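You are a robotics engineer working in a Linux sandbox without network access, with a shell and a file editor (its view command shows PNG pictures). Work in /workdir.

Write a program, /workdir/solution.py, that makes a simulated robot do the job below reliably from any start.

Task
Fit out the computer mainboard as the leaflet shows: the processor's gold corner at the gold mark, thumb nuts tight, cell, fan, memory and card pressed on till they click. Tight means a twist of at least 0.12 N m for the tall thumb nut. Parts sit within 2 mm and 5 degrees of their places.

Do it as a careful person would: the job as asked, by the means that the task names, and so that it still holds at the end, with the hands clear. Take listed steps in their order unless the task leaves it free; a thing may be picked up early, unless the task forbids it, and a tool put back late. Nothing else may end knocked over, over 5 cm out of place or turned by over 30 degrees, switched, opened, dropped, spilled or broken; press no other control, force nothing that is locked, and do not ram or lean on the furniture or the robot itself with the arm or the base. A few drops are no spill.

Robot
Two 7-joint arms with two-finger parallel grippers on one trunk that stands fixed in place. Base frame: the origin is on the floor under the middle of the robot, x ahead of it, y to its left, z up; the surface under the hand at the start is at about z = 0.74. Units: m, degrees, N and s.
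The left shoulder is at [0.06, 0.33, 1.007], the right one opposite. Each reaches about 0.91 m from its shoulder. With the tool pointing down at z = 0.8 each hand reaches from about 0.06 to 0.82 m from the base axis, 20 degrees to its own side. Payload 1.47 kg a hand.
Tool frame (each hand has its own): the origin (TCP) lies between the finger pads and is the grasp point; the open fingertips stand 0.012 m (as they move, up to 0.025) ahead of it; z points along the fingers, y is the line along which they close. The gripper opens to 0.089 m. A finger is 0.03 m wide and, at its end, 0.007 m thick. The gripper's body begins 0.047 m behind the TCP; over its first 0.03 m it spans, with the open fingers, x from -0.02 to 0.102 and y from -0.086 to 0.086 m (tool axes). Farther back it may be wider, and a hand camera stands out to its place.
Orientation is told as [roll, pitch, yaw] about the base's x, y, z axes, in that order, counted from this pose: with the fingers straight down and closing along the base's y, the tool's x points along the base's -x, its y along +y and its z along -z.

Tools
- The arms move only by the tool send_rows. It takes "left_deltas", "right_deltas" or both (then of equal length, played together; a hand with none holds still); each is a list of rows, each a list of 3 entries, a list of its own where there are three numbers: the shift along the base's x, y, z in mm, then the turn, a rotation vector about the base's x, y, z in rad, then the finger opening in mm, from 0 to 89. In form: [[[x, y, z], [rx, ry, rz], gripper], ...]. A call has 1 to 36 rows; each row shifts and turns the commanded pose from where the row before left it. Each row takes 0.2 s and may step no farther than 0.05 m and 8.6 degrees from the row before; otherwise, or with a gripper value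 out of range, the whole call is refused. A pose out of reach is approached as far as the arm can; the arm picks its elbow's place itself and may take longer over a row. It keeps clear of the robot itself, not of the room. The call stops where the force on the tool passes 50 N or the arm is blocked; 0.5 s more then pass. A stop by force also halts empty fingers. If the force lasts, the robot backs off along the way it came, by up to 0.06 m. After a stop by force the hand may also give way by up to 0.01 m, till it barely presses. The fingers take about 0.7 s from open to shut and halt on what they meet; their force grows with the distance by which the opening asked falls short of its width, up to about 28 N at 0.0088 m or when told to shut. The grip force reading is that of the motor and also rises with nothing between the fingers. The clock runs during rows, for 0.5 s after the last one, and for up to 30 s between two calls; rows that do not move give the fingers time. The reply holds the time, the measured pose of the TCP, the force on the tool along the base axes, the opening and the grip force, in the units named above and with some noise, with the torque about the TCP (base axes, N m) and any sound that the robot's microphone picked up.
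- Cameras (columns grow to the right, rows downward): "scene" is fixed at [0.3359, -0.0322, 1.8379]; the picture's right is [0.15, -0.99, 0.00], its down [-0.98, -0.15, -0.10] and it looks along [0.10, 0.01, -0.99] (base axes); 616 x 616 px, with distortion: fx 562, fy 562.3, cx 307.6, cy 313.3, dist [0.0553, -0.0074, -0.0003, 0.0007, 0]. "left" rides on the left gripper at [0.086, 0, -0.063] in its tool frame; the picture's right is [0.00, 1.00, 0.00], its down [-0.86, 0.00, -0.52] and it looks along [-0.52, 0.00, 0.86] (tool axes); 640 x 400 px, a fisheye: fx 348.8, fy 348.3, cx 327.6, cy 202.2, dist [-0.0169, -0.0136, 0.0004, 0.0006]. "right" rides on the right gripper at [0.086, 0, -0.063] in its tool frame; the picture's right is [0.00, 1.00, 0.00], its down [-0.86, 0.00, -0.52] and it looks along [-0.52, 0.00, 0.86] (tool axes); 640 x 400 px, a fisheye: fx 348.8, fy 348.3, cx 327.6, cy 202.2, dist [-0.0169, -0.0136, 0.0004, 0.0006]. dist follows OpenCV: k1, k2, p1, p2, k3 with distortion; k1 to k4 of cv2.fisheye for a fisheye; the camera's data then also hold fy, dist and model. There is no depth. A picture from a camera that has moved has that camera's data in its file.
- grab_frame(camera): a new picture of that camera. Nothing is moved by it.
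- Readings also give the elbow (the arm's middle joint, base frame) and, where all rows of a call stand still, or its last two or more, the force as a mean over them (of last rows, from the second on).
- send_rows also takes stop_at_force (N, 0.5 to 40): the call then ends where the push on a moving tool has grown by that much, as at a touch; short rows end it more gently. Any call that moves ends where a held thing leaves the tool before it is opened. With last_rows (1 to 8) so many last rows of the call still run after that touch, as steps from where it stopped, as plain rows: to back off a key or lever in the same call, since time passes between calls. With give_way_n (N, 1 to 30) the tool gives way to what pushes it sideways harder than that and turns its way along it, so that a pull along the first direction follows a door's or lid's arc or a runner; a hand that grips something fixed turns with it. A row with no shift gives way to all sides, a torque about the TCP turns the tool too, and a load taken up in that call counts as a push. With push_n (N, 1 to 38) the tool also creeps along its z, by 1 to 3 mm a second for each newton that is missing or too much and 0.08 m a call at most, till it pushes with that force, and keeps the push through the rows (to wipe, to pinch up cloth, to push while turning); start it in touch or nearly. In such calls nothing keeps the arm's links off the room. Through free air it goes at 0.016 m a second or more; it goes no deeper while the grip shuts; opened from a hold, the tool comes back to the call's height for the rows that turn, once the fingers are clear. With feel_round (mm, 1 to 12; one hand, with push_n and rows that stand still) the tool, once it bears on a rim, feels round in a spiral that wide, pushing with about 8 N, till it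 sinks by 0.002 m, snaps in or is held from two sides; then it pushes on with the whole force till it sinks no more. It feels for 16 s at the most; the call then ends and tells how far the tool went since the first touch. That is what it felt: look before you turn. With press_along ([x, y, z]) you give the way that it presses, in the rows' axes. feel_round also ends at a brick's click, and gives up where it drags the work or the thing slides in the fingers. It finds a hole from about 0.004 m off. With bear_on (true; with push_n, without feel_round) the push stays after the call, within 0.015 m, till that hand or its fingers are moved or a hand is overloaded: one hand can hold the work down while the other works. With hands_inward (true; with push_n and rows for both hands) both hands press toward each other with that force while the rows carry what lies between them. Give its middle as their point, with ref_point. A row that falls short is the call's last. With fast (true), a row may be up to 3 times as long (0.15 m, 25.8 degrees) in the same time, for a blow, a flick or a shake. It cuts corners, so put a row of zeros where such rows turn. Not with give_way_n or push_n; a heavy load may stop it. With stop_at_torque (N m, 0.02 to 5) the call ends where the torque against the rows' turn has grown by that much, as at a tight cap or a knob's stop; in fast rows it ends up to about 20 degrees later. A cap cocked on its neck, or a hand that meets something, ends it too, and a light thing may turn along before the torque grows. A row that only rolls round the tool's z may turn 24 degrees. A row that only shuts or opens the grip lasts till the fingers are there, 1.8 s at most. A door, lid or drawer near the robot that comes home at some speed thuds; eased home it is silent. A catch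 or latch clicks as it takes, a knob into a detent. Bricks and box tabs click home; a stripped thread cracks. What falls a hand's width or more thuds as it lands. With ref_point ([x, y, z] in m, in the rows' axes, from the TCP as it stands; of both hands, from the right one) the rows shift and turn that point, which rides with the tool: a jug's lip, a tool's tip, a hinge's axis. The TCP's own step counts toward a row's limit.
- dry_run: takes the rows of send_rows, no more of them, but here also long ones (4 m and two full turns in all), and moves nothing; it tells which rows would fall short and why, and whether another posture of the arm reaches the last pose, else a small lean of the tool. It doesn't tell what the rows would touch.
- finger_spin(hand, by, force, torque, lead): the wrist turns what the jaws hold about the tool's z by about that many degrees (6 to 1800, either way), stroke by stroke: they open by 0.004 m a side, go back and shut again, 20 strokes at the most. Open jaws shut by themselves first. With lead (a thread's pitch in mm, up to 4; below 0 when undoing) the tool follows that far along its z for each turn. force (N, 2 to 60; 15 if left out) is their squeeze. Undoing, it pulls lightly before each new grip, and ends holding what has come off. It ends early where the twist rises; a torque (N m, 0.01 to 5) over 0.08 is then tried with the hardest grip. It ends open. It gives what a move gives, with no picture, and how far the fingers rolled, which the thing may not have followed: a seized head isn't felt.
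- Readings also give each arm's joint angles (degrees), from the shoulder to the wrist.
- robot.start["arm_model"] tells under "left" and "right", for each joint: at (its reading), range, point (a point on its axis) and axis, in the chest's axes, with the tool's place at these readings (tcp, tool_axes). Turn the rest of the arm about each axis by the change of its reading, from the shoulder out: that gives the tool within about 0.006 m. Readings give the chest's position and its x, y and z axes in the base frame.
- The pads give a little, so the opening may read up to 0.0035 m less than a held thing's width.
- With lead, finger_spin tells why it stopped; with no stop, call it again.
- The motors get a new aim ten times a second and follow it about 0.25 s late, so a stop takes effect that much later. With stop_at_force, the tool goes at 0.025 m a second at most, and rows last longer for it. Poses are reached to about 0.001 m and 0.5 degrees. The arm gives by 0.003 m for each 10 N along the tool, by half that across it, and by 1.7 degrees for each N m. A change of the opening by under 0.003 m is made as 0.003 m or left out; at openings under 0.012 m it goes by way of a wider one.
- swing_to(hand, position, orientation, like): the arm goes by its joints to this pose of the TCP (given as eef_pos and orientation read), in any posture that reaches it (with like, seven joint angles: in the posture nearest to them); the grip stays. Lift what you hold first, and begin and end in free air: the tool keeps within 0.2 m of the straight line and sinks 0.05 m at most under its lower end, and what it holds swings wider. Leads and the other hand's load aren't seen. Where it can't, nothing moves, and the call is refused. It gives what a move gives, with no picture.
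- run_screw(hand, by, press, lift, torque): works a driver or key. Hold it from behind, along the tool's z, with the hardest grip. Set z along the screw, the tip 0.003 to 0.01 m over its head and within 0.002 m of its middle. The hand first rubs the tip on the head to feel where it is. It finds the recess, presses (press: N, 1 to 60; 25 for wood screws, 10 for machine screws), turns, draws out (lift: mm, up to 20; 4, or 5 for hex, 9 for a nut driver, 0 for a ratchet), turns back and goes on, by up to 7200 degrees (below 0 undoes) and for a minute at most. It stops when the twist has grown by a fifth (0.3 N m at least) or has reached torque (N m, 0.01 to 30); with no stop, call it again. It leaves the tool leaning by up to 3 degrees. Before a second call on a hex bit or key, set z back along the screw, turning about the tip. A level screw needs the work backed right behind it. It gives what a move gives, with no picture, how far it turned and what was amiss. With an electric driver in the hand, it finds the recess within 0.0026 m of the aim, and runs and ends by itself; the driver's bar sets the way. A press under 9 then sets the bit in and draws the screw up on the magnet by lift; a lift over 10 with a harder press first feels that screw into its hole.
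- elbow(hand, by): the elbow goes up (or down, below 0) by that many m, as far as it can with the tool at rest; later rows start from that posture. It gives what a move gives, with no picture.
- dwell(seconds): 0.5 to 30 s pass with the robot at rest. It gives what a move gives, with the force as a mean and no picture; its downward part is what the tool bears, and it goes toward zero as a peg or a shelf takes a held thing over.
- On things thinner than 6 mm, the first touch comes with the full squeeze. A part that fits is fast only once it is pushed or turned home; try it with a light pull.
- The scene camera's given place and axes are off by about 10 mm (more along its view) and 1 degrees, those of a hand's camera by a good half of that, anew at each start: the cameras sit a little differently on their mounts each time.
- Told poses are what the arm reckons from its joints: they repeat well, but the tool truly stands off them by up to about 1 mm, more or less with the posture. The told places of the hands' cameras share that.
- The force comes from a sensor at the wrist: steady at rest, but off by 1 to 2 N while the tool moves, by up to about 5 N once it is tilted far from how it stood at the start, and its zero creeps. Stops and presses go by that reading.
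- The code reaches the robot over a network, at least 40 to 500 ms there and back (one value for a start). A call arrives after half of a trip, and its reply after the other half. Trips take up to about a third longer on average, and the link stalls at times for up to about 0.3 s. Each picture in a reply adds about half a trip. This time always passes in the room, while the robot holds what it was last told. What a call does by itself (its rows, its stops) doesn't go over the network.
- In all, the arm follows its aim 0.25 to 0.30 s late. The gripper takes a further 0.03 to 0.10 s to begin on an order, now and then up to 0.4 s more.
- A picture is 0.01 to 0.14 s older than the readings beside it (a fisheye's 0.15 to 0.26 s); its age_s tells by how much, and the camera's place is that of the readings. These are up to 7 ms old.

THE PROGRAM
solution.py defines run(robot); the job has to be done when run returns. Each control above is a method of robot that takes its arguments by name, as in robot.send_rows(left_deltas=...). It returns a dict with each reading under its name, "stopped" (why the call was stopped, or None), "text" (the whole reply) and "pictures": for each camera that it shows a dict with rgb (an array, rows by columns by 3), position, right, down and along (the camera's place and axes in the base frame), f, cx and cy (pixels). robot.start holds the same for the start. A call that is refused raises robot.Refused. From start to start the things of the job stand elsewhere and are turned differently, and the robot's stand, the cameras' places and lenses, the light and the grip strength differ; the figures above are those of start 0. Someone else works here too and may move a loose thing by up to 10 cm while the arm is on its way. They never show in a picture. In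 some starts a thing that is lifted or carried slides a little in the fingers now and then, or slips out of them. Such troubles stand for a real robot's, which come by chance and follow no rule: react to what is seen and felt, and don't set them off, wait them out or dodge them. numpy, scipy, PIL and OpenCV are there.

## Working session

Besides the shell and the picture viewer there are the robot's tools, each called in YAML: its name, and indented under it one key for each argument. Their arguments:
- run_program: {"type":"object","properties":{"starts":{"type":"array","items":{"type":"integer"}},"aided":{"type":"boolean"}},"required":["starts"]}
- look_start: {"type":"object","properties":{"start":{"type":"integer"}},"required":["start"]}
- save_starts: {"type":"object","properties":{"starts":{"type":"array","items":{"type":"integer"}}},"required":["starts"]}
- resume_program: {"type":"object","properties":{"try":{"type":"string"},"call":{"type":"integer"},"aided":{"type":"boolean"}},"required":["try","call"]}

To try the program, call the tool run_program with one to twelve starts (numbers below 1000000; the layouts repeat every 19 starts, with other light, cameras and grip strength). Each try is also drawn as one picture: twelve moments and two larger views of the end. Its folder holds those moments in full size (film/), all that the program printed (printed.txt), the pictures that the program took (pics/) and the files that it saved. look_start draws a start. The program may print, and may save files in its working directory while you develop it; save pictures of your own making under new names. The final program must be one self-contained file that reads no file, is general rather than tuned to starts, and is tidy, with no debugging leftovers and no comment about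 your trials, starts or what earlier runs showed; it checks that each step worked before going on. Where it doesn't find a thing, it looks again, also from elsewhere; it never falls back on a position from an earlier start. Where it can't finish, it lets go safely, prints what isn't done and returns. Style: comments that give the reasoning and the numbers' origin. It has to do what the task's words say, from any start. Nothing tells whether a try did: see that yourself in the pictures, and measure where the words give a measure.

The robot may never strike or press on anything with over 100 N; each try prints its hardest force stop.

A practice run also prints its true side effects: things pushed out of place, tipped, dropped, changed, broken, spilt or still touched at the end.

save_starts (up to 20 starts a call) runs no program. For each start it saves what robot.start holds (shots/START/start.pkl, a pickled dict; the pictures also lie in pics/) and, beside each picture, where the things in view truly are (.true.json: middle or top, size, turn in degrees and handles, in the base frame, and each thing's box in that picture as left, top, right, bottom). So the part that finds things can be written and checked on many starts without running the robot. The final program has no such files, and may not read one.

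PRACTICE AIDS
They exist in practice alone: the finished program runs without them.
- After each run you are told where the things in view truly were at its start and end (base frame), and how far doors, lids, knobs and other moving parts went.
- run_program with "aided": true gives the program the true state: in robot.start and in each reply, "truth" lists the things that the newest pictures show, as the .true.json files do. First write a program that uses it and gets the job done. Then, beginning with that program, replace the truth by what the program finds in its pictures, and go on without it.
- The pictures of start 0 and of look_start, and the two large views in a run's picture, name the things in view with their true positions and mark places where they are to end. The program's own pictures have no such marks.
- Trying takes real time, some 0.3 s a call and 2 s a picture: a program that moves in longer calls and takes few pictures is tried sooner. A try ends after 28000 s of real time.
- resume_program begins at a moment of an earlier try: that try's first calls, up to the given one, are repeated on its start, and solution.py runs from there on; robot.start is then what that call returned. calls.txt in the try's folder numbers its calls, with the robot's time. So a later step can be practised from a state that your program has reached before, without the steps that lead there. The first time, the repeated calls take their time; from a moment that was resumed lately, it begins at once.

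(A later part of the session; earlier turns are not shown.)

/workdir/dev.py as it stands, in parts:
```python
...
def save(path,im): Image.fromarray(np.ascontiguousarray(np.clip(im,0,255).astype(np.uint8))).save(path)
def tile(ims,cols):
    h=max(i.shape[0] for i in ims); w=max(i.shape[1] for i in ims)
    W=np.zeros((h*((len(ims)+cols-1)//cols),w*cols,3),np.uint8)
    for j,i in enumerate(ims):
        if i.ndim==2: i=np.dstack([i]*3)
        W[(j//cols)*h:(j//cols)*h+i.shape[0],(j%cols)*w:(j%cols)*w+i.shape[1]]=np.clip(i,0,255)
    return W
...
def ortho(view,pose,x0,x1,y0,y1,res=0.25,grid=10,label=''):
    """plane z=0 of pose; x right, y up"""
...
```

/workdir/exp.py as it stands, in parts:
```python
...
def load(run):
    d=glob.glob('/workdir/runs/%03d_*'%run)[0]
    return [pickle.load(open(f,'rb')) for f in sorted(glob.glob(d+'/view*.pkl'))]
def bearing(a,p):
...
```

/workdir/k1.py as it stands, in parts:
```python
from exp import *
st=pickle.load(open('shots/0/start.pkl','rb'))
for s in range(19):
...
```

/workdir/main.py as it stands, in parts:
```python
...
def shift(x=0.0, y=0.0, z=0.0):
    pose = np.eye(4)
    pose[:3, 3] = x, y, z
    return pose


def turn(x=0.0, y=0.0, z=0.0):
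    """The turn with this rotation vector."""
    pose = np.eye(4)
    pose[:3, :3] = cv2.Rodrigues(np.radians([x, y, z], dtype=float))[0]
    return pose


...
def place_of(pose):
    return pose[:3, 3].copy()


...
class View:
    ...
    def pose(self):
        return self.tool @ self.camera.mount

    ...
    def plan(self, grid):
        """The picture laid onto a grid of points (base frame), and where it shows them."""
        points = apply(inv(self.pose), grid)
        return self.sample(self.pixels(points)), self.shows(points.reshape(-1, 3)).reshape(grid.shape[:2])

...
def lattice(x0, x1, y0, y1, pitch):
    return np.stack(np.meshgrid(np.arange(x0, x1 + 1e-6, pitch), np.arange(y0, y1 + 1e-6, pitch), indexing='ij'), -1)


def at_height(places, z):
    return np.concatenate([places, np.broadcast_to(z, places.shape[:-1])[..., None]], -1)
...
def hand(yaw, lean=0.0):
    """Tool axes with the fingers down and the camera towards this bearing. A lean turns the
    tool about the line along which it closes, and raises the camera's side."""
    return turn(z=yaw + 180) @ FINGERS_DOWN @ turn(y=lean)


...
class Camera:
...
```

run_program:
  starts: [0,4,10,11,12,13,14,15,16,17,18]
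  aided: true

```text
start 0: the program ran to its end; ended at 205 s after 119 calls; force stops 0; side effects: none; picture: runs/020_start0/film.png
truly, at the start (base frame, m): computer mainboard middle [0.629, 0.021, 0.761], turned -88.0 degrees; processor middle [0.56, 0.205, 0.753], turned -90.0 degrees; finned heat sink middle [0.524, -0.182, 0.759], turned 176.0 degrees; nylon spacer middle [0.718, 0.228, 0.75], turned -31.0 degrees; nylon spacer middle [0.618, 0.328, 0.75], turned 126.0 degrees; nylon spacer middle [0.388, 0.355, 0.746], turned 30.0 degrees; nylon spacer middle [0.423, 0.043, 0.746], turned 33.0 degrees; coin cell middle [0.56, 0.29, 0.753], turned -90.0 degrees; tall thumb nut middle [0.711, 0.417, 0.747], turned -5.0 degrees; tall thumb nut middle [0.666, 0.306, 0.752], turned -138.0 degrees; tall thumb nut middle [0.664, 0.257, 0.752], turned -75.0 degrees; tall thumb nut middle [0.77, 0.211, 0.747], turned -8.0 degrees; square fan middle [0.394, -0.282, 0.747], turned 132.0 degrees; memory stick middle [0.679, -0.189, 0.761], turned -83.0 degrees; memory stick middle [0.684, -0.231, 0.761], turned -83.0 degrees; network card middle [0.636, -0.314, 0.752], turned -105.0 degrees
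truly, at the end (base frame, m): computer mainboard middle [0.629, 0.021, 0.761], turned -88.0 degrees; processor middle [0.56, 0.205, 0.753], turned -90.0 degrees; finned heat sink middle [0.524, -0.182, 0.759], turned 176.0 degrees; nylon spacer middle [0.718, 0.228, 0.75], turned -31.0 degrees; nylon spacer middle [0.618, 0.328, 0.75], turned 126.0 degrees; nylon spacer middle [0.388, 0.355, 0.746], turned 30.0 degrees; nylon spacer middle [0.423, 0.043, 0.746], turned 33.0 degrees; coin cell middle [0.56, 0.29, 0.753], turned -90.0 degrees; tall thumb nut middle [0.711, 0.417, 0.747], turned -5.0 degrees; tall thumb nut middle [0.666, 0.306, 0.752], turned -138.0 degrees; tall thumb nut middle [0.664, 0.257, 0.752], turned -75.0 degrees; tall thumb nut middle [0.77, 0.211, 0.747], turned -8.0 degrees; square fan middle [0.394, -0.282, 0.747], turned 132.0 degrees; memory stick middle [0.679, -0.189, 0.761], turned -83.0 degrees; memory stick middle [0.684, -0.231, 0.761], turned -83.0 degrees; network card middle [0.636, -0.314, 0.752], turned -105.0 degrees

start 4: the program ran to its end; ended at 186 s after 119 calls; force stops 0; side effects: none; picture: runs/020_start4/film.png
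truly, at the start (base frame, m): computer mainboard middle [0.618, 0.015, 0.761], turned -90.0 degrees; processor middle [0.525, 0.223, 0.753], turned -66.0 degrees; finned heat sink middle [0.503, -0.2, 0.759], turned -153.0 degrees; nylon spacer middle [0.756, -0.002, 0.746], turned -3.0 degrees; nylon spacer middle [0.633, 0.376, 0.75], turned -153.0 degrees; nylon spacer middle [0.649, 0.311, 0.75], turned 45.0 degrees; nylon spacer middle [0.474, 0.103, 0.746], turned -14.0 degrees; coin cell middle [0.489, 0.3, 0.753], turned -66.0 degrees; tall thumb nut middle [0.759, 0.37, 0.747], turned 37.0 degrees; tall thumb nut middle [0.797, 0.248, 0.748], turned 53.0 degrees; tall thumb nut middle [0.682, 0.322, 0.749], turned 145.0 degrees; tall thumb nut middle [0.673, 0.265, 0.752], turned -118.0 degrees; square fan middle [0.402, -0.313, 0.747], turned -34.0 degrees; memory stick middle [0.679, -0.155, 0.761], turned -96.0 degrees; memory stick middle [0.674, -0.197, 0.761], turned -96.0 degrees; network card middle [0.69, -0.301, 0.752], turned -110.0 degrees
truly, at the end (base frame, m): computer mainboard middle [0.618, 0.015, 0.761], turned -90.0 degrees; processor middle [0.525, 0.223, 0.753], turned -66.0 degrees; finned heat sink middle [0.503, -0.2, 0.759], turned -153.0 degrees; nylon spacer middle [0.756, -0.002, 0.746], turned -3.0 degrees; nylon spacer middle [0.633, 0.376, 0.75], turned -153.0 degrees; nylon spacer middle [0.649, 0.311, 0.75], turned 45.0 degrees; nylon spacer middle [0.474, 0.103, 0.746], turned -14.0 degrees; coin cell middle [0.489, 0.3, 0.753], turned -66.0 degrees; tall thumb nut middle [0.759, 0.37, 0.747], turned 37.0 degrees; tall thumb nut middle [0.797, 0.248, 0.748], turned 53.0 degrees; tall thumb nut middle [0.682, 0.322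, 0.749], turned 145.0 degrees; tall thumb nut middle [0.673, 0.265, 0.752], turned -118.0 degrees; square fan middle [0.402, -0.313, 0.747], turned -34.0 degrees; memory stick middle [0.679, -0.155, 0.761], turned -96.0 degrees; memory stick middle [0.674, -0.197, 0.761], turned -96.0 degrees; network card middle [0.69, -0.301, 0.752], turned -110.0 degrees

start 10: the program ran to its end; ended at 165 s after 119 calls; force stops 0; side effects: none; picture: runs/020_start10/film.png
truly, at the start (base frame, m): computer mainboard middle [0.666, 0.055, 0.761], turned -85.0 degrees; processor middle [0.51, 0.248, 0.753], turned -85.0 degrees; finned heat sink middle [0.563, -0.178, 0.759], turned -101.0 degrees; nylon spacer middle [0.654, 0.253, 0.75], turned -141.0 degrees; nylon spacer middle [0.477, 0.386, 0.75], turned -132.0 degrees; nylon spacer middle [0.52, 0.154, 0.746], turned 99.0 degrees; nylon spacer middle [0.763, 0.382, 0.746], turned -70.0 degrees; coin cell middle [0.503, 0.333, 0.753], turned -85.0 degrees; tall thumb nut middle [0.819, 0.35, 0.748], turned 65.0 degrees; tall thumb nut middle [0.643, 0.366, 0.752], turned -8.0 degrees; tall thumb nut middle [0.69, 0.299, 0.749], turned -135.0 degrees; tall thumb nut middle [0.68, 0.22, 0.75], turned -71.0 degrees; square fan middle [0.504, -0.347, 0.747], turned -127.0 degrees; memory stick middle [0.733, -0.105, 0.761], turned -90.0 degrees; memory stick middle [0.733, -0.147, 0.761], turned -90.0 degrees; network card middle [0.766, -0.261, 0.752], turned -118.0 degrees
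truly, at the end (base frame, m): computer mainboard middle [0.666, 0.055, 0.761], turned -85.0 degrees; processor middle [0.51, 0.248, 0.753], turned -85.0 degrees; finned heat sink middle [0.563, -0.178, 0.759], turned -101.0 degrees; nylon spacer middle [0.654, 0.253, 0.75], turned -141.0 degrees; nylon spacer middle [0.477, 0.386, 0.75], turned -132.0 degrees; nylon spacer middle [0.52, 0.154, 0.746], turned 99.0 degrees; nylon spacer middle [0.763, 0.382, 0.746], turned -70.0 degrees; coin cell middle [0.503, 0.333, 0.753], turned -85.0 degrees; tall thumb nut middle [0.819, 0.35, 0.748], turned 65.0 degrees; tall thumb nut middle [0.643, 0.366, 0.752], turned -8.0 degrees; tall thumb nut middle [0.69, 0.299, 0.749], turned -135.0 degrees; tall thumb nut middle [0.68, 0.22, 0.75], turned -71.0 degrees; square fan middle [0.504, -0.347, 0.747], turned -127.0 degrees; memory stick middle [0.733, -0.105, 0.761], turned -90.0 degrees; memory stick middle [0.733, -0.147, 0.761], turned -90.0 degrees; network card middle [0.766, -0.261, 0.752], turned -118.0 degrees

start 11: the program ran to its end; ended at 153 s after 119 calls; force stops 0; side effects: none; picture: runs/020_start11/film.png
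truly, at the start (base frame, m): computer mainboard middle [0.618, 0.015, 0.761], turned -90.0 degrees; processor middle [0.56, 0.205, 0.753], turned -90.0 degrees; finned heat sink middle [0.429, -0.093, 0.759], turned -154.0 degrees; nylon spacer middle [0.446, 0.132, 0.746], turned -149.0 degrees; nylon spacer middle [0.472, 0.071, 0.746], turned -99.0 degrees; nylon spacer middle [0.705, 0.345, 0.75], turned 127.0 degrees; nylon spacer middle [0.763, 0.071, 0.746], turned -134.0 degrees; coin cell middle [0.56, 0.29, 0.753], turned -90.0 degrees; tall thumb nut middle [0.771, 0.333, 0.748], turned -174.0 degrees; tall thumb nut middle [0.696, 0.284, 0.766], turned 90.0 degrees; tall thumb nut middle [0.808, 0.274, 0.748], turned -113.0 degrees; tall thumb nut middle [0.762, 0.12, 0.747], turned -113.0 degrees; square fan middle [0.447, -0.282, 0.747], turned -68.0 degrees; memory stick middle [0.613, -0.154, 0.761], turned -70.0 degrees; memory stick middle [0.627, -0.194, 0.761], turned -70.0 degrees; network card middle [0.69, -0.293, 0.752], turned -47.0 degrees
truly, at the end (base frame, m): computer mainboard middle [0.618, 0.015, 0.761], turned -90.0 degrees; processor middle [0.56, 0.205, 0.753], turned -90.0 degrees; finned heat sink middle [0.429, -0.093, 0.759], turned -154.0 degrees; nylon spacer middle [0.446, 0.132, 0.746], turned -149.0 degrees; nylon spacer middle [0.472, 0.071, 0.746], turned -99.0 degrees; nylon spacer middle [0.705, 0.345, 0.75], turned 127.0 degrees; nylon spacer middle [0.763, 0.071, 0.746], turned -134.0 degrees; coin cell middle [0.56, 0.29, 0.753], turned -90.0 degrees; tall thumb nut middle [0.771, 0.333, 0.748], turned -174.0 degrees; tall thumb nut middle [0.696, 0.284, 0.766], turned 90.0 degrees; tall thumb nut middle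 [0.808, 0.274, 0.748], turned -113.0 degrees; tall thumb nut middle [0.762, 0.12, 0.747], turned -113.0 degrees; square fan middle [0.447, -0.282, 0.747], turned -68.0 degrees; memory stick middle [0.613, -0.154, 0.761], turned -70.0 degrees; memory stick middle [0.627, -0.194, 0.761], turned -70.0 degrees; network card middle [0.69, -0.293, 0.752], turned -47.0 degrees

start 12: the program ran to its end; ended at 168 s after 119 calls; force stops 0; side effects: none; picture: runs/020_start12/film.png
truly, at the start (base frame, m): computer mainboard middle [0.582, 0.005, 0.761], turned -93.0 degrees; processor middle [0.542, 0.24, 0.753], turned -95.0 degrees; finned heat sink middle [0.469, -0.189, 0.759], turned -27.0 degrees; nylon spacer middle [0.579, 0.359, 0.75], turned 61.0 degrees; nylon spacer middle [0.47, 0.185, 0.746], turned -65.0 degrees; nylon spacer middle [0.517, 0.324, 0.75], turned -24.0 degrees; nylon spacer middle [0.437, 0.129, 0.746], turned 172.0 degrees; coin cell middle [0.549, 0.325, 0.753], turned -95.0 degrees; tall thumb nut middle [0.687, 0.415, 0.747], turned -131.0 degrees; tall thumb nut middle [0.771, 0.294, 0.747], turned 75.0 degrees; tall thumb nut middle [0.684, 0.207, 0.752], turned 60.0 degrees; tall thumb nut middle [0.73, 0.087, 0.747], turned 126.0 degrees; square fan middle [0.383, -0.385, 0.747], turned 49.0 degrees; memory stick middle [0.643, -0.159, 0.761], turned -87.0 degrees; memory stick middle [0.645, -0.201, 0.761], turned -87.0 degrees; network card middle [0.71, -0.343, 0.75], turned 157.0 degrees
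truly, at the end (base frame, m): computer mainboard middle [0.582, 0.005, 0.761], turned -93.0 degrees; processor middle [0.542, 0.24, 0.753], turned -95.0 degrees; finned heat sink middle [0.469, -0.189, 0.759], turned -27.0 degrees; nylon spacer middle [0.579, 0.359, 0.75], turned 61.0 degrees; nylon spacer middle [0.47, 0.185, 0.746], turned -65.0 degrees; nylon spacer middle [0.517, 0.324, 0.75], turned -24.0 degrees; nylon spacer middle [0.437, 0.129, 0.746], turned 172.0 degrees; coin cell middle [0.549, 0.325, 0.753], turned -95.0 degrees; tall thumb nut middle [0.687, 0.415, 0.747], turned -131.0 degrees; tall thumb nut middle [0.771, 0.294, 0.747], turned 75.0 degrees; tall thumb nut middle [0.684, 0.207, 0.752], turned 60.0 degrees; tall thumb nut middle [0.73, 0.087, 0.747], turned 126.0 degrees; square fan middle [0.383, -0.385, 0.747], turned 49.0 degrees; memory stick middle [0.643, -0.159, 0.761], turned -87.0 degrees; memory stick middle [0.645, -0.201, 0.761], turned -87.0 degrees; network card middle [0.71, -0.343, 0.75], turned 157.0 degrees

start 13: the program ran to its end; ended at 213 s after 119 calls; force stops 0; side effects: none; picture: runs/020_start13/film.png
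truly, at the start (base frame, m): computer mainboard middle [0.615, 0.02, 0.761], turned -91.0 degrees; processor middle [0.481, 0.206, 0.753], turned -94.0 degrees; finned heat sink middle [0.337, -0.046, 0.759], turned -108.0 degrees; nylon spacer middle [0.719, 0.427, 0.746], turned 156.0 degrees; nylon spacer middle [0.656, 0.391, 0.746], turned -92.0 degrees; nylon spacer middle [0.758, 0.037, 0.746], turned -120.0 degrees; nylon spacer middle [0.691, 0.192, 0.746], turned -27.0 degrees; coin cell middle [0.488, 0.291, 0.753], turned -94.0 degrees; tall thumb nut middle [0.775, 0.326, 0.747], turned 93.0 degrees; tall thumb nut middle [0.564, 0.297, 0.752], turned -175.0 degrees; tall thumb nut middle [0.647, 0.214, 0.752], turned -98.0 degrees; tall thumb nut middle [0.592, 0.174, 0.752], turned 163.0 degrees; square fan middle [0.462, -0.303, 0.747], turned -73.0 degrees; memory stick middle [0.679, -0.176, 0.761], turned -99.0 degrees; memory stick middle [0.672, -0.217, 0.761], turned -99.0 degrees; network card middle [0.734, -0.334, 0.752], turned -88.0 degrees
truly, at the end (base frame, m): computer mainboard middle [0.615, 0.02, 0.761], turned -91.0 degrees; processor middle [0.481, 0.206, 0.753], turned -94.0 degrees; finned heat sink middle [0.337, -0.046, 0.759], turned -108.0 degrees; nylon spacer middle [0.719, 0.427, 0.746], turned 156.0 degrees; nylon spacer middle [0.656, 0.391, 0.746], turned -92.0 degrees; nylon spacer middle [0.758, 0.037, 0.746], turned -120.0 degrees; nylon spacer middle [0.691, 0.192, 0.746], turned -27.0 degrees; coin cell middle [0.488, 0.291, 0.753], turned -94.0 degrees; tall thumb nut middle [0.775, 0.326, 0.747], turned 93.0 degrees; tall thumb nut middle [0.564, 0.297, 0.752], turned -175.0 degrees; tall thumb nut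 middle [0.647, 0.214, 0.752], turned -98.0 degrees; tall thumb nut middle [0.592, 0.174, 0.752], turned 163.0 degrees; square fan middle [0.462, -0.303, 0.747], turned -73.0 degrees; memory stick middle [0.679, -0.176, 0.761], turned -99.0 degrees; memory stick middle [0.672, -0.217, 0.761], turned -99.0 degrees; network card middle [0.734, -0.334, 0.752], turned -88.0 degrees

start 14: the program ran to its end; ended at 186 s after 119 calls; force stops 0; side effects: none; picture: runs/020_start14/film.png
truly, at the start (base frame, m): computer mainboard middle [0.602, 0.108, 0.761], turned -92.0 degrees; processor middle [0.56, 0.305, 0.753], turned -90.0 degrees; finned heat sink middle [0.487, -0.095, 0.759], turned -142.0 degrees; nylon spacer middle [0.47, 0.36, 0.746], turned -104.0 degrees; nylon spacer middle [0.759, 0.239, 0.746], turned 147.0 degrees; nylon spacer middle [0.472, 0.41, 0.746], turned -44.0 degrees; nylon spacer middle [0.448, 0.241, 0.746], turned 55.0 degrees; coin cell middle [0.56, 0.39, 0.753], turned -90.0 degrees; tall thumb nut middle [0.659, 0.414, 0.752], turned 128.0 degrees; tall thumb nut middle [0.8, 0.405, 0.747], turned 46.0 degrees; tall thumb nut middle [0.678, 0.339, 0.752], turned -149.0 degrees; tall thumb nut middle [0.713, 0.257, 0.75], turned -61.0 degrees; square fan middle [0.426, -0.237, 0.747], turned 29.0 degrees; memory stick middle [0.653, -0.048, 0.761], turned -82.0 degrees; memory stick middle [0.658, -0.09, 0.761], turned -82.0 degrees; network card middle [0.712, -0.113, 0.751], turned -176.0 degrees
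truly, at the end (base frame, m): computer mainboard middle [0.602, 0.108, 0.761], turned -92.0 degrees; processor middle [0.56, 0.305, 0.753], turned -90.0 degrees; finned heat sink middle [0.487, -0.095, 0.759], turned -142.0 degrees; nylon spacer middle [0.47, 0.36, 0.746], turned -104.0 degrees; nylon spacer middle [0.759, 0.239, 0.746], turned 147.0 degrees; nylon spacer middle [0.472, 0.41, 0.746], turned -44.0 degrees; nylon spacer middle [0.448, 0.241, 0.746], turned 55.0 degrees; coin cell middle [0.56, 0.39, 0.753], turned -90.0 degrees; tall thumb nut middle [0.669, 0.35, 0.752], turned 161.0 degrees; tall thumb nut middle [0.8, 0.405, 0.747], turned 46.0 degrees; tall thumb nut middle [0.676, 0.333, 0.751], turned -72.0 degrees; tall thumb nut middle [0.713, 0.257, 0.75], turned -61.0 degrees; square fan middle [0.426, -0.237, 0.747], turned 29.0 degrees; memory stick middle [0.653, -0.048, 0.761], turned -82.0 degrees; memory stick middle [0.658, -0.09, 0.761], turned -82.0 degrees; network card middle [0.712, -0.113, 0.751], turned -176.0 degrees

start 15: the program ran to its end; ended at 165 s after 119 calls; force stops 0; side effects: none; picture: runs/020_start15/film.png
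truly, at the start (base frame, m): computer mainboard middle [0.638, -0.034, 0.761], turned -96.0 degrees; processor middle [0.541, 0.151, 0.753], turned -91.0 degrees; finned heat sink middle [0.397, -0.239, 0.759], turned -125.0 degrees; nylon spacer middle [0.714, 0.362, 0.746], turned 44.0 degrees; nylon spacer middle [0.484, 0.001, 0.746], turned -148.0 degrees; nylon spacer middle [0.47, 0.065, 0.746], turned 32.0 degrees; nylon spacer middle [0.645, 0.39, 0.746], turned -98.0 degrees; coin cell middle [0.543, 0.236, 0.753], turned -91.0 degrees; tall thumb nut middle [0.65, 0.258, 0.751], turned -71.0 degrees; tall thumb nut middle [0.859, 0.211, 0.747], turned 69.0 degrees; tall thumb nut middle [0.718, 0.175, 0.749], turned 24.0 degrees; tall thumb nut middle [0.761, 0.172, 0.748], turned -89.0 degrees; square fan middle [0.455, -0.12, 0.747], turned 100.0 degrees; memory stick middle [0.689, -0.257, 0.761], turned -96.0 degrees; memory stick middle [0.685, -0.299, 0.761], turned -96.0 degrees; network card middle [0.67, -0.434, 0.751], turned 175.0 degrees
truly, at the end (base frame, m): computer mainboard middle [0.638, -0.034, 0.761], turned -96.0 degrees; processor middle [0.541, 0.151, 0.753], turned -91.0 degrees; finned heat sink middle [0.397, -0.239, 0.759], turned -125.0 degrees; nylon spacer middle [0.714, 0.362, 0.746], turned 44.0 degrees; nylon spacer middle [0.484, 0.001, 0.746], turned -148.0 degrees; nylon spacer middle [0.47, 0.065, 0.746], turned 32.0 degrees; nylon spacer middle [0.645, 0.39, 0.746], turned -98.0 degrees; coin cell middle [0.543, 0.236, 0.753], turned -91.0 degrees; tall thumb nut middle [0.65, 0.258, 0.751], turned -71.0 degrees; tall thumb nut middle [0.859, 0.211, 0.747], turned 69.0 degrees; tall thumb nut middle [0.718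, 0.175, 0.749], turned 24.0 degrees; tall thumb nut middle [0.761, 0.172, 0.748], turned -89.0 degrees; square fan middle [0.455, -0.12, 0.747], turned 100.0 degrees; memory stick middle [0.689, -0.257, 0.761], turned -96.0 degrees; memory stick middle [0.685, -0.299, 0.761], turned -96.0 degrees; network card middle [0.67, -0.434, 0.751], turned 175.0 degrees

start 16: the program ran to its end; ended at 169 s after 119 calls; force stops 0; side effects: none; picture: runs/020_start16/film.png
truly, at the start (base frame, m): computer mainboard middle [0.605, 0.005, 0.761], turned -87.0 degrees; processor middle [0.457, 0.239, 0.753], turned -98.0 degrees; finned heat sink middle [0.453, -0.182, 0.759], turned -165.0 degrees; nylon spacer middle [0.758, 0.063, 0.746], turned -136.0 degrees; nylon spacer middle [0.592, 0.224, 0.75], turned -92.0 degrees; nylon spacer middle [0.759, -0.057, 0.746], turned -165.0 degrees; nylon spacer middle [0.563, 0.248, 0.75], turned -171.0 degrees; coin cell middle [0.469, 0.323, 0.753], turned -98.0 degrees; tall thumb nut middle [0.727, 0.304, 0.747], turned 142.0 degrees; tall thumb nut middle [0.639, 0.328, 0.75], turned -23.0 degrees; tall thumb nut middle [0.754, 0.172, 0.748], turned -57.0 degrees; tall thumb nut middle [0.666, 0.178, 0.748], turned 160.0 degrees; square fan middle [0.449, -0.295, 0.747], turned 54.0 degrees; memory stick middle [0.66, -0.191, 0.761], turned -85.0 degrees; memory stick middle [0.663, -0.233, 0.761], turned -85.0 degrees; network card middle [0.716, -0.299, 0.752], turned 57.0 degrees
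truly, at the end (base frame, m): computer mainboard middle [0.605, 0.005, 0.761], turned -87.0 degrees; processor middle [0.457, 0.239, 0.753], turned -98.0 degrees; finned heat sink middle [0.453, -0.182, 0.759], turned -165.0 degrees; nylon spacer middle [0.758, 0.063, 0.746], turned -136.0 degrees; nylon spacer middle [0.592, 0.224, 0.75], turned -92.0 degrees; nylon spacer middle [0.759, -0.057, 0.746], turned -165.0 degrees; nylon spacer middle [0.563, 0.248, 0.75], turned -171.0 degrees; coin cell middle [0.469, 0.323, 0.753], turned -98.0 degrees; tall thumb nut middle [0.727, 0.304, 0.747], turned 142.0 degrees; tall thumb nut middle [0.639, 0.328, 0.75], turned -23.0 degrees; tall thumb nut middle [0.754, 0.172, 0.748], turned -57.0 degrees; tall thumb nut middle [0.666, 0.178, 0.748], turned 160.0 degrees; square fan middle [0.449, -0.295, 0.747], turned 54.0 degrees; memory stick middle [0.66, -0.191, 0.761], turned -85.0 degrees; memory stick middle [0.663, -0.233, 0.761], turned -85.0 degrees; network card middle [0.716, -0.299, 0.752], turned 57.0 degrees

start 17: the program ran to its end; ended at 182 s after 119 calls; force stops 0; side effects: none; picture: runs/020_start17/film.png
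truly, at the start (base frame, m): computer mainboard middle [0.622, 0.052, 0.761], turned -88.0 degrees; processor middle [0.56, 0.255, 0.753], turned -90.0 degrees; finned heat sink middle [0.423, -0.084, 0.759], turned -73.0 degrees; nylon spacer middle [0.477, 0.407, 0.746], turned 143.0 degrees; nylon spacer middle [0.39, 0.283, 0.746], turned 34.0 degrees; nylon spacer middle [0.418, 0.171, 0.746], turned 153.0 degrees; nylon spacer middle [0.684, 0.312, 0.75], turned 94.0 degrees; coin cell middle [0.56, 0.34, 0.753], turned -90.0 degrees; tall thumb nut middle [0.829, 0.39, 0.747], turned 61.0 degrees; tall thumb nut middle [0.74, 0.34, 0.75], turned 35.0 degrees; tall thumb nut middle [0.729, 0.288, 0.75], turned 24.0 degrees; tall thumb nut middle [0.667, 0.207, 0.75], turned -124.0 degrees; square fan middle [0.442, -0.318, 0.747], turned -110.0 degrees; memory stick middle [0.674, -0.102, 0.761], turned -91.0 degrees; memory stick middle [0.673, -0.144, 0.761], turned -91.0 degrees; network card middle [0.628, -0.232, 0.751], turned 95.0 degrees
truly, at the end (base frame, m): computer mainboard middle [0.622, 0.052, 0.761], turned -88.0 degrees; processor middle [0.56, 0.255, 0.753], turned -90.0 degrees; finned heat sink middle [0.423, -0.084, 0.759], turned -73.0 degrees; nylon spacer middle [0.477, 0.407, 0.746], turned 143.0 degrees; nylon spacer middle [0.39, 0.283, 0.746], turned 34.0 degrees; nylon spacer middle [0.418, 0.171, 0.746], turned 153.0 degrees; nylon spacer middle [0.684, 0.312, 0.75], turned 94.0 degrees; coin cell middle [0.56, 0.34, 0.753], turned -90.0 degrees; tall thumb nut middle [0.829, 0.39, 0.747], turned 61.0 degrees; tall thumb nut middle [0.74, 0.34, 0.75], turned 35.0 degrees; tall thumb nut middle [0.729, 0.288, 0.75],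 turned 24.0 degrees; tall thumb nut middle [0.667, 0.207, 0.75], turned -124.0 degrees; square fan middle [0.442, -0.318, 0.747], turned -110.0 degrees; memory stick middle [0.674, -0.102, 0.761], turned -91.0 degrees; memory stick middle [0.673, -0.144, 0.761], turned -91.0 degrees; network card middle [0.628, -0.232, 0.751], turned 95.0 degrees

start 18: the program ran to its end; ended at 156 s after 119 calls; force stops 0; side effects: none; picture: runs/020_start18/film.png
truly, at the start (base frame, m): computer mainboard middle [0.643, 0.056, 0.761], turned -94.0 degrees; processor middle [0.56, 0.255, 0.753], turned -90.0 degrees; finned heat sink middle [0.461, -0.172, 0.759], turned -163.0 degrees; nylon spacer middle [0.483, 0.421, 0.746], turned -123.0 degrees; nylon spacer middle [0.456, 0.249, 0.746], turned -30.0 degrees; nylon spacer middle [0.45, 0.145, 0.746], turned 86.0 degrees; nylon spacer middle [0.753, 0.245, 0.746], turned -159.0 degrees; coin cell middle [0.56, 0.34, 0.753], turned -90.0 degrees; tall thumb nut middle [0.785, 0.361, 0.748], turned 136.0 degrees; tall thumb nut middle [0.733, 0.31, 0.749], turned -164.0 degrees; tall thumb nut middle [0.696, 0.286, 0.766], turned 90.0 degrees; tall thumb nut middle [0.649, 0.259, 0.752], turned -76.0 degrees; square fan middle [0.418, -0.287, 0.747], turned 102.0 degrees; memory stick middle [0.683, -0.106, 0.761], turned -90.0 degrees; memory stick middle [0.683, -0.148, 0.761], turned -90.0 degrees; network card middle [0.814, -0.298, 0.748], turned -151.0 degrees
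truly, at the end (base frame, m): computer mainboard middle [0.643, 0.056, 0.761], turned -94.0 degrees; processor middle [0.56, 0.255, 0.753], turned -90.0 degrees; finned heat sink middle [0.461, -0.172, 0.759], turned -163.0 degrees; nylon spacer middle [0.483, 0.421, 0.746], turned -123.0 degrees; nylon spacer middle [0.456, 0.249, 0.746], turned -30.0 degrees; nylon spacer middle [0.45, 0.145, 0.746], turned 86.0 degrees; nylon spacer middle [0.753, 0.245, 0.746], turned -159.0 degrees; coin cell middle [0.56, 0.34, 0.753], turned -90.0 degrees; tall thumb nut middle [0.785, 0.361, 0.748], turned 136.0 degrees; tall thumb nut middle [0.733, 0.31, 0.749], turned -164.0 degrees; tall thumb nut middle [0.696, 0.286, 0.766], turned 90.0 degrees; tall thumb nut middle [0.649, 0.259, 0.752], turned -76.0 degrees; square fan middle [0.418, -0.287, 0.747], turned 102.0 degrees; memory stick middle [0.683, -0.106, 0.761], turned -90.0 degrees; memory stick middle [0.683, -0.148, 0.761], turned -90.0 degrees; network card middle [0.814, -0.298, 0.748], turned -151.0 degrees
```

```bash
cd /workdir; cat > data.py <<'E'
from exp import *
def rundir(s): return '/workdir/runs/%03d_start%d'%(19 if s in (1,2,3,5,6,7,8,9) else 20,s)
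def data(s):
    d=rundir(s); V=[pickle.load(open(f,'rb')) for f in sorted(glob.glob(d+'/view*.pkl'))]
    cams={}
    for n in('left','right'):
        c=Camera(); c.mount,B=pickle.load(open(d+'/cal_%s.pkl'%n,'rb')); cams[n]=c
        if n=='left': BL=B
    for v in V: v.camera=cams[v.hand]
    return V,BL,pickle.load(open(d+'/start.pkl','rb'))
def truths(V,st=None):
    known={}
    for tr in ([st.get('truth')] if st else [])+[v.truth for v in V]:
        for t in tr or []:
            L=known.setdefault(t['name'],[])
            if not any(norm(np.subtract(t['centre'],u['centre']))<.01 for u in L): L.append(t)
    return known
def mosaic(V,z=742,res=1.0,x0=280,x1=960,y0=-560,y1=620):
    g=lattice(x0,x1,y0,y1,res)[::-1,::-1]; out=np.zeros(g.shape[:2]+(3,)); best=np.full(g.shape[:2],1e9)
    for v in V:
        c,sh=v.plan(at_height(g,float(z))); d=norm(g-v.pose[:2,3],axis=-1); m=sh&(d<best); out[m]=c[m]; best[m]=d[m]
    return out
E
cat > k2.py <<'E'
from data import *
ims=[]
for s in map(int,sys.argv[1:]):
    V,B,st=data(s); im=mosaic([v for v in V if v.tag=='survey'],res=1.25); im=np.ascontiguousarray(im.astype(np.uint8)); cv2.putText(im,str(s),(5,20),0,.7,(255,255,0),2); ims.append(im)
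save('v/a.png',tile(ims,2))
E
time python k2.py 1 2 3 4 5 6; grep -h '^cal\|^done\|skip' runs/020_start*/log.txt | cut -c1-150 | head -40
```

```text
cal left [629.1  21.  757. ] yaw -88.2 tilt 0.0 0.8584421703424716 [2.57 3.57 7.91]
cal right [628.8  20.8 757.4] yaw -88.6 tilt 0.0 0.8538955408984261 [-1.15 -3.55  7.92]
done 253.24993872642517 02:44:02
cal left [666.1  54.  756.2] yaw -85.1 tilt 0.0 0.8283362689151884 [ 1.69 -4.34  4.32]
cal right [666.5  53.7 756.9] yaw -85.0 tilt 0.0 0.8785797626814102 [-2.78 -4.28 -0.52]
done 218.71583199501038 02:43:27
cal left [618.   15.3 756.6] yaw -89.8 tilt 0.0 0.8416773773028385 [-1.94 -4.14  4.1 ]
cal right [618.1  15.1 755.9] yaw -89.9 tilt 0.0 0.86268637771413 [-4.38 -1.93 -3.9 ]
done 214.67940258979797 02:43:24
cal left [581.6   5.2 756.8] yaw -93.0 tilt 0.0 0.8810135475960432 [  2.21   7.47 -11.66]
cal right [581.6   4.8 756.9] yaw -93.2 tilt 0.0 0.8678764081392011 [-1.35 -0.27 11.89]
done 214.09544491767883 02:43:54
cal left [614.7  20.1 757.1] yaw -91.0 tilt 0.0 0.893870483638631 [ 1.82  5.36 -3.24]
cal right [614.5  21.5 756.7] yaw -91.3 tilt 0.0 0.8355705171969834 [-0.4   0.46  5.2 ]
done 237.30779218673706 02:45:02
cal left [602.4 108.3 756.7] yaw -91.9 tilt 0.0 0.8949120848320173 [0.69 1.1  3.27]
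cal right [603.  107.5 756.1] yaw -91.7 tilt 0.0 0.8733331182507575 [ 3.31 -3.56 -9.09]
done 220.8171033859253 02:44:49
cal left [638.9 -33.6 758.4] yaw -96.2 tilt 0.0 0.819917683511018 [ 1.33  2.62 -3.84]
cal right [638.4 -33.5 756.1] yaw -96.1 tilt 0.0 0.8656118765086088 [-0.15 -1.26  3.71]
done 215.29385447502136 02:43:17
cal left [605.2   6.1 757.2] yaw -86.4 tilt 0.0 0.8713083636081184 [-2.3   7.96 -4.41]
cal right [603.9   4.6 756.6] yaw -86.6 tilt 0.0 0.865833261019612 [-0.78  7.93 -5.25]
done 214.8543984889984 02:44:04
cal left [621.7  51.7 755.8] yaw -87.7 tilt 0.0 0.8872354278345962 [ 3.24 -0.05  6.51]
cal right [622.5  51.6 755.1] yaw -88.1 tilt 0.0 0.8681673990186941 [-0.51  6.4  -2.16]
done 217.57429313659668 02:44:04
cal left [642.9  55.9 756. ] yaw -93.7 tilt 0.0 0.8783188316104091 [-0.1  -4.05  0.66]
cal right [642.4  54.7 756.8] yaw -94.1 tilt 0.0 0.8612719379287472 [-1.56 -3.22 -2.22]
done 199.91197276115417 02:44:21
cal left [618.   15.8 757.6] yaw -89.5 tilt 0.0 0.8568440912392088 [ 1.   -1.63  2.37]
cal right [617.8  15.8 756.1] yaw -89.6 tilt 0.0 0.8451756186203214 [-0.27  0.94  4.16]
done 227.63797760009766 02:44:17
real	0m32.974s
user	0m28.795s
sys	0m3.110s
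```

View /workdir/v/a.png

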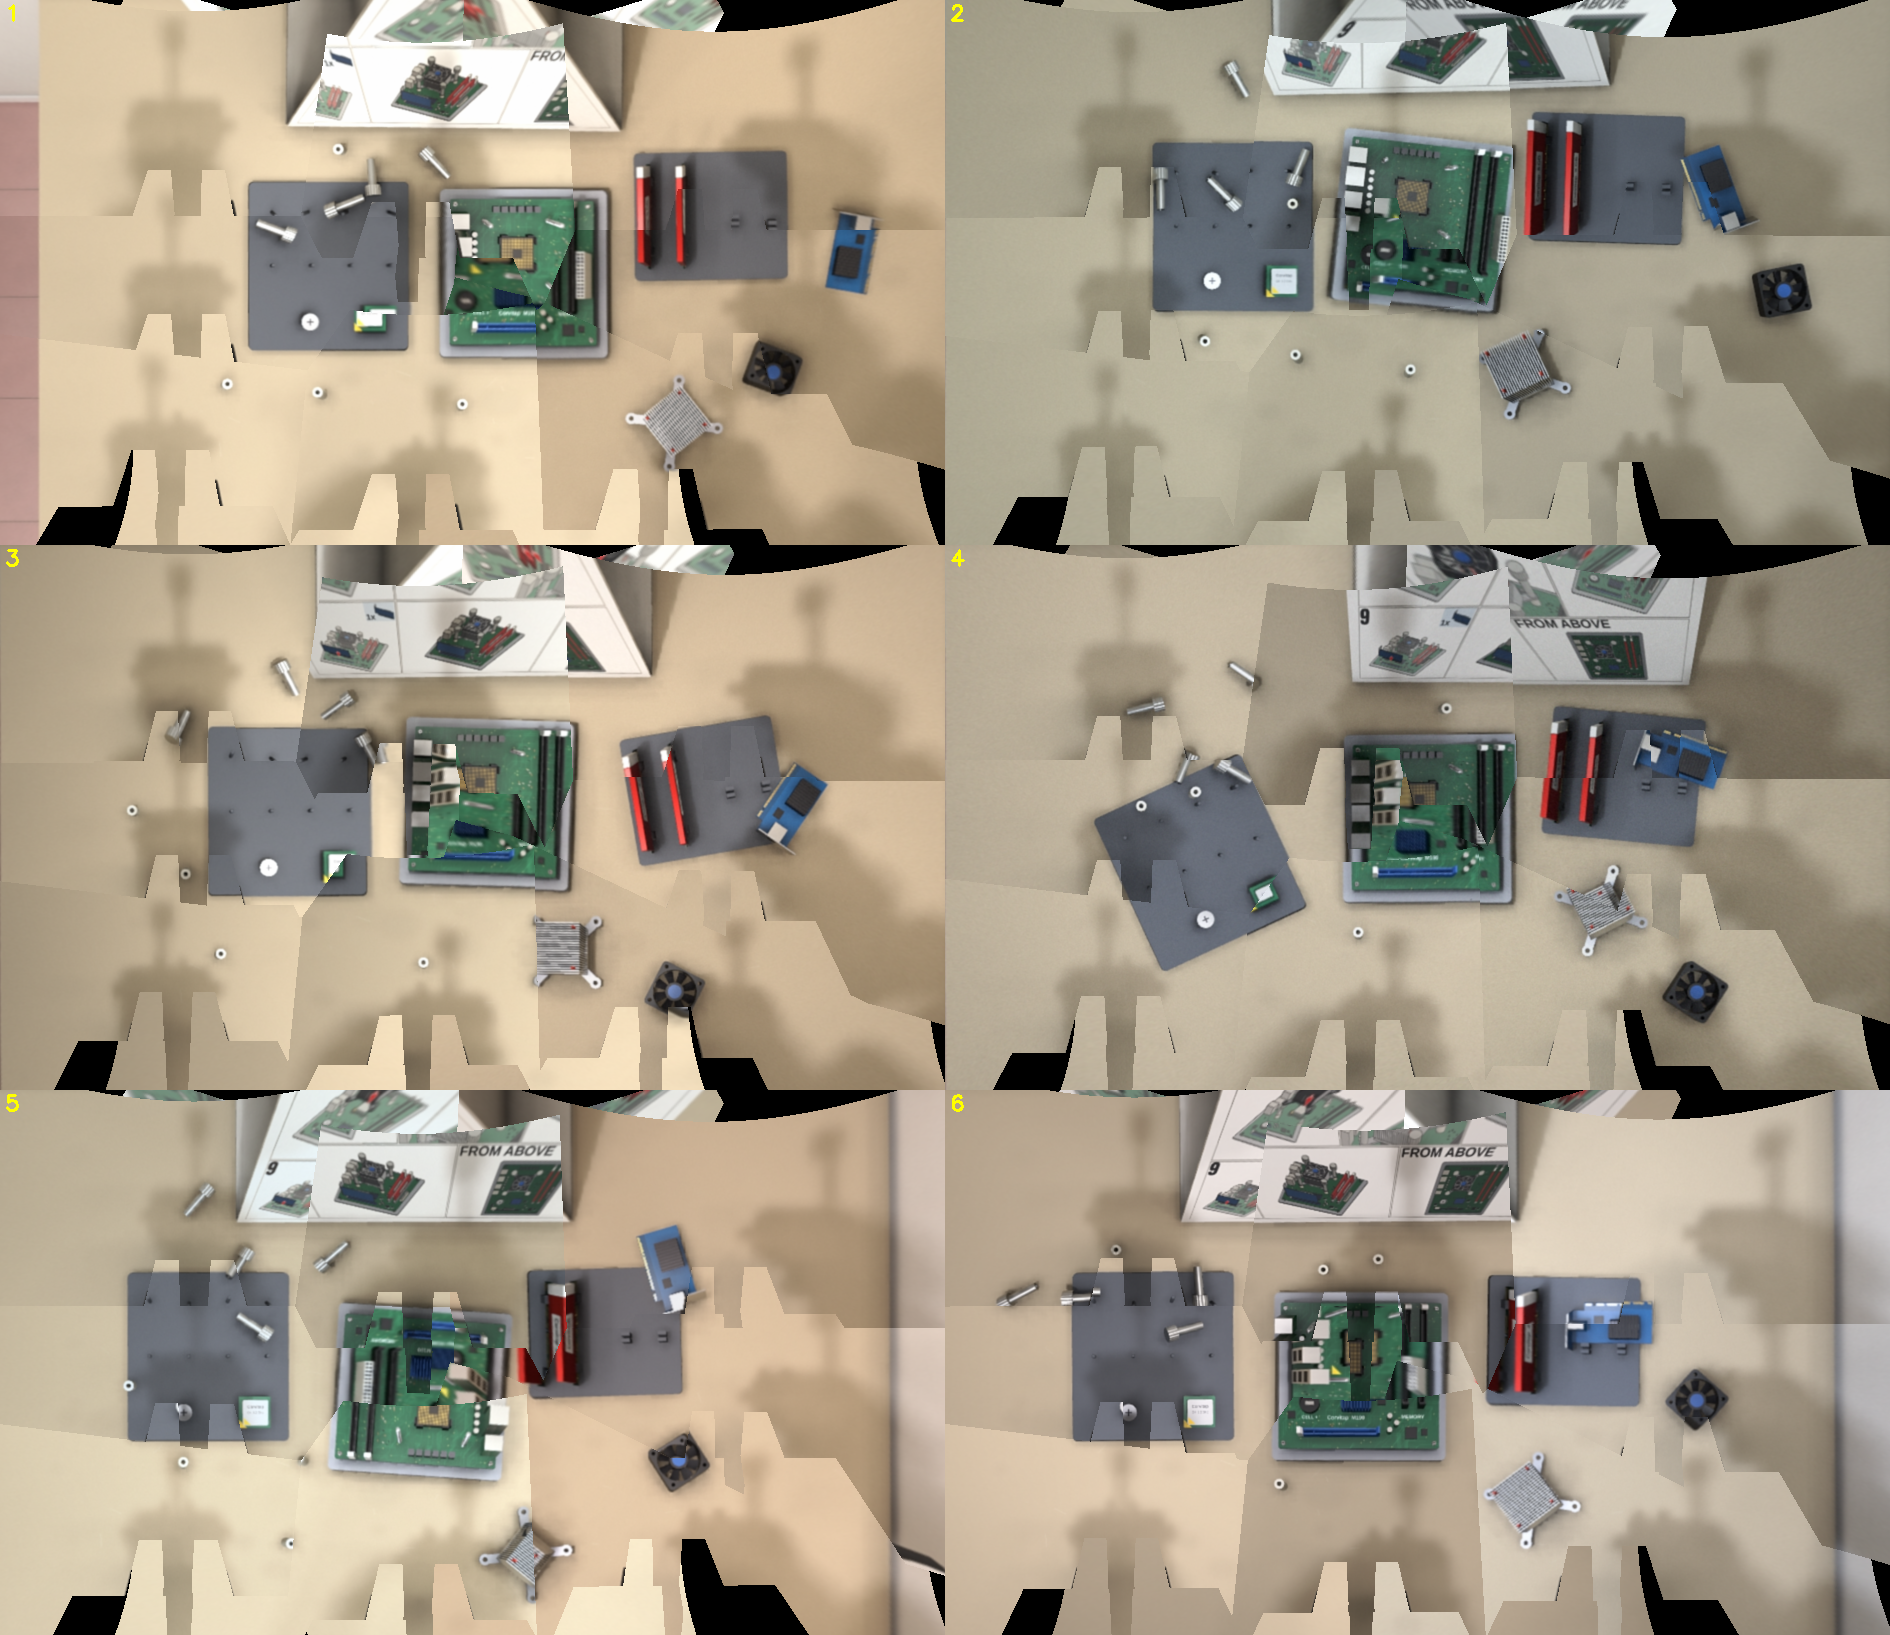

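```bash
cd /workdir; cat > k3.py <<'E'
from data import *
for s in range(19):
    V,B,st=data(s); K=truths(V,st)
    print(s,place_of(B).round(0)[:2],[(n[:6],t['centre'],t['yaw'],t['tilt']) for n in K if n not in SH and n!='computer mainboard' for t in K[n]])
    if s==0: print([K[n] for n in K if n not in SH and n!='computer mainboard'])
E
python k3.py
```

```text
0 [629.  21.] []
[]
1 [618. -35.] []
2 [683.  25.] [('card r', [0.737, -0.208, 0.746], -92.0, 0)]
3 [636.  10.] []
4 [618.  16.] []
5 [583.  96.] []
6 [602. 102.] []
7 [639.   3.] []
8 [645.  71.] [('peg re', [0.63, 0.331, 0.748], -102.0, 0)]
9 [656. 103.] []
10 [666.  54.] []
11 [618.  15.] []
12 [582.   5.] []
13 [615.  20.] []
14 [602. 108.] []
15 [639. -34.] []
16 [605.   6.] []
17 [622.  52.] []
18 [643.  56.] []
```

```bash
cd /workdir; cat > k4.py <<'E'
from data import *
V,B,st=data(3); K=truths(V,st)
print([(i,v.tag,v.hand[0]) for i,v in enumerate(V)])
p=K['processor'][0]; M=shift(*np.multiply(p['centre'][:2],1000),744)@turn(z=p['yaw'])@shift(-55,68,0)
s=K['memory stick'][0]; s=max(K['memory stick'],key=lambda t:t['centre'][1]); N=shift(*np.multiply(s['centre'][:2],1000),744)@turn(z=s['yaw'])@shift(74,0,0)
S=[v for v in V if v.tag=='survey']
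ims=[ortho(S[2],M,-120,120,-120,120,.4,20),ortho(S[1],M,-120,120,-120,120,.4,20),ortho(S[6],N,-120,120,-120,120,.4,20)]
ims+=[cv2.resize(v.raw,(600,375)) for v in V if v.tag in('coin cell','processor','network card')]
save('v/a.png',tile(ims,3))
E
python k4.py
```

```text
[(0, 'overview', 'l'), (1, 'cal', 'l'), (2, 'cal', 'l'), (3, 'cal', 'l'), (4, 'cal', 'l'), (5, 'survey', 'l'), (6, 'survey', 'l'), (7, 'survey', 'l'), (8, 'survey', 'l'), (9, 'survey', 'l'), (10, 'overview', 'r'), (11, 'cal', 'r'), (12, 'cal', 'r'), (13, 'cal', 'r'), (14, 'cal', 'r'), (15, 'survey', 'r'), (16, 'survey', 'r'), (17, 'survey', 'r'), (18, 'processor', 'l'), (19, 'coin cell', 'l'), (20, 'nylon spacer', 'l'), (21, 'nylon spacer', 'l'), (22, 'nylon spacer', 'l'), (23, 'nylon spacer', 'l'), (24, 'tall thumb nut', 'l'), (25, 'tall thumb nut', 'l'), (26, 'tall thumb nut', 'l'), (27, 'tall thumb nut', 'l'), (28, 'finned heat sink', 'r'), (29, 'square fan', 'r'), (30, 'memory stick', 'r'), (31, 'memory stick', 'r'), (32, 'network card', 'r')]
```

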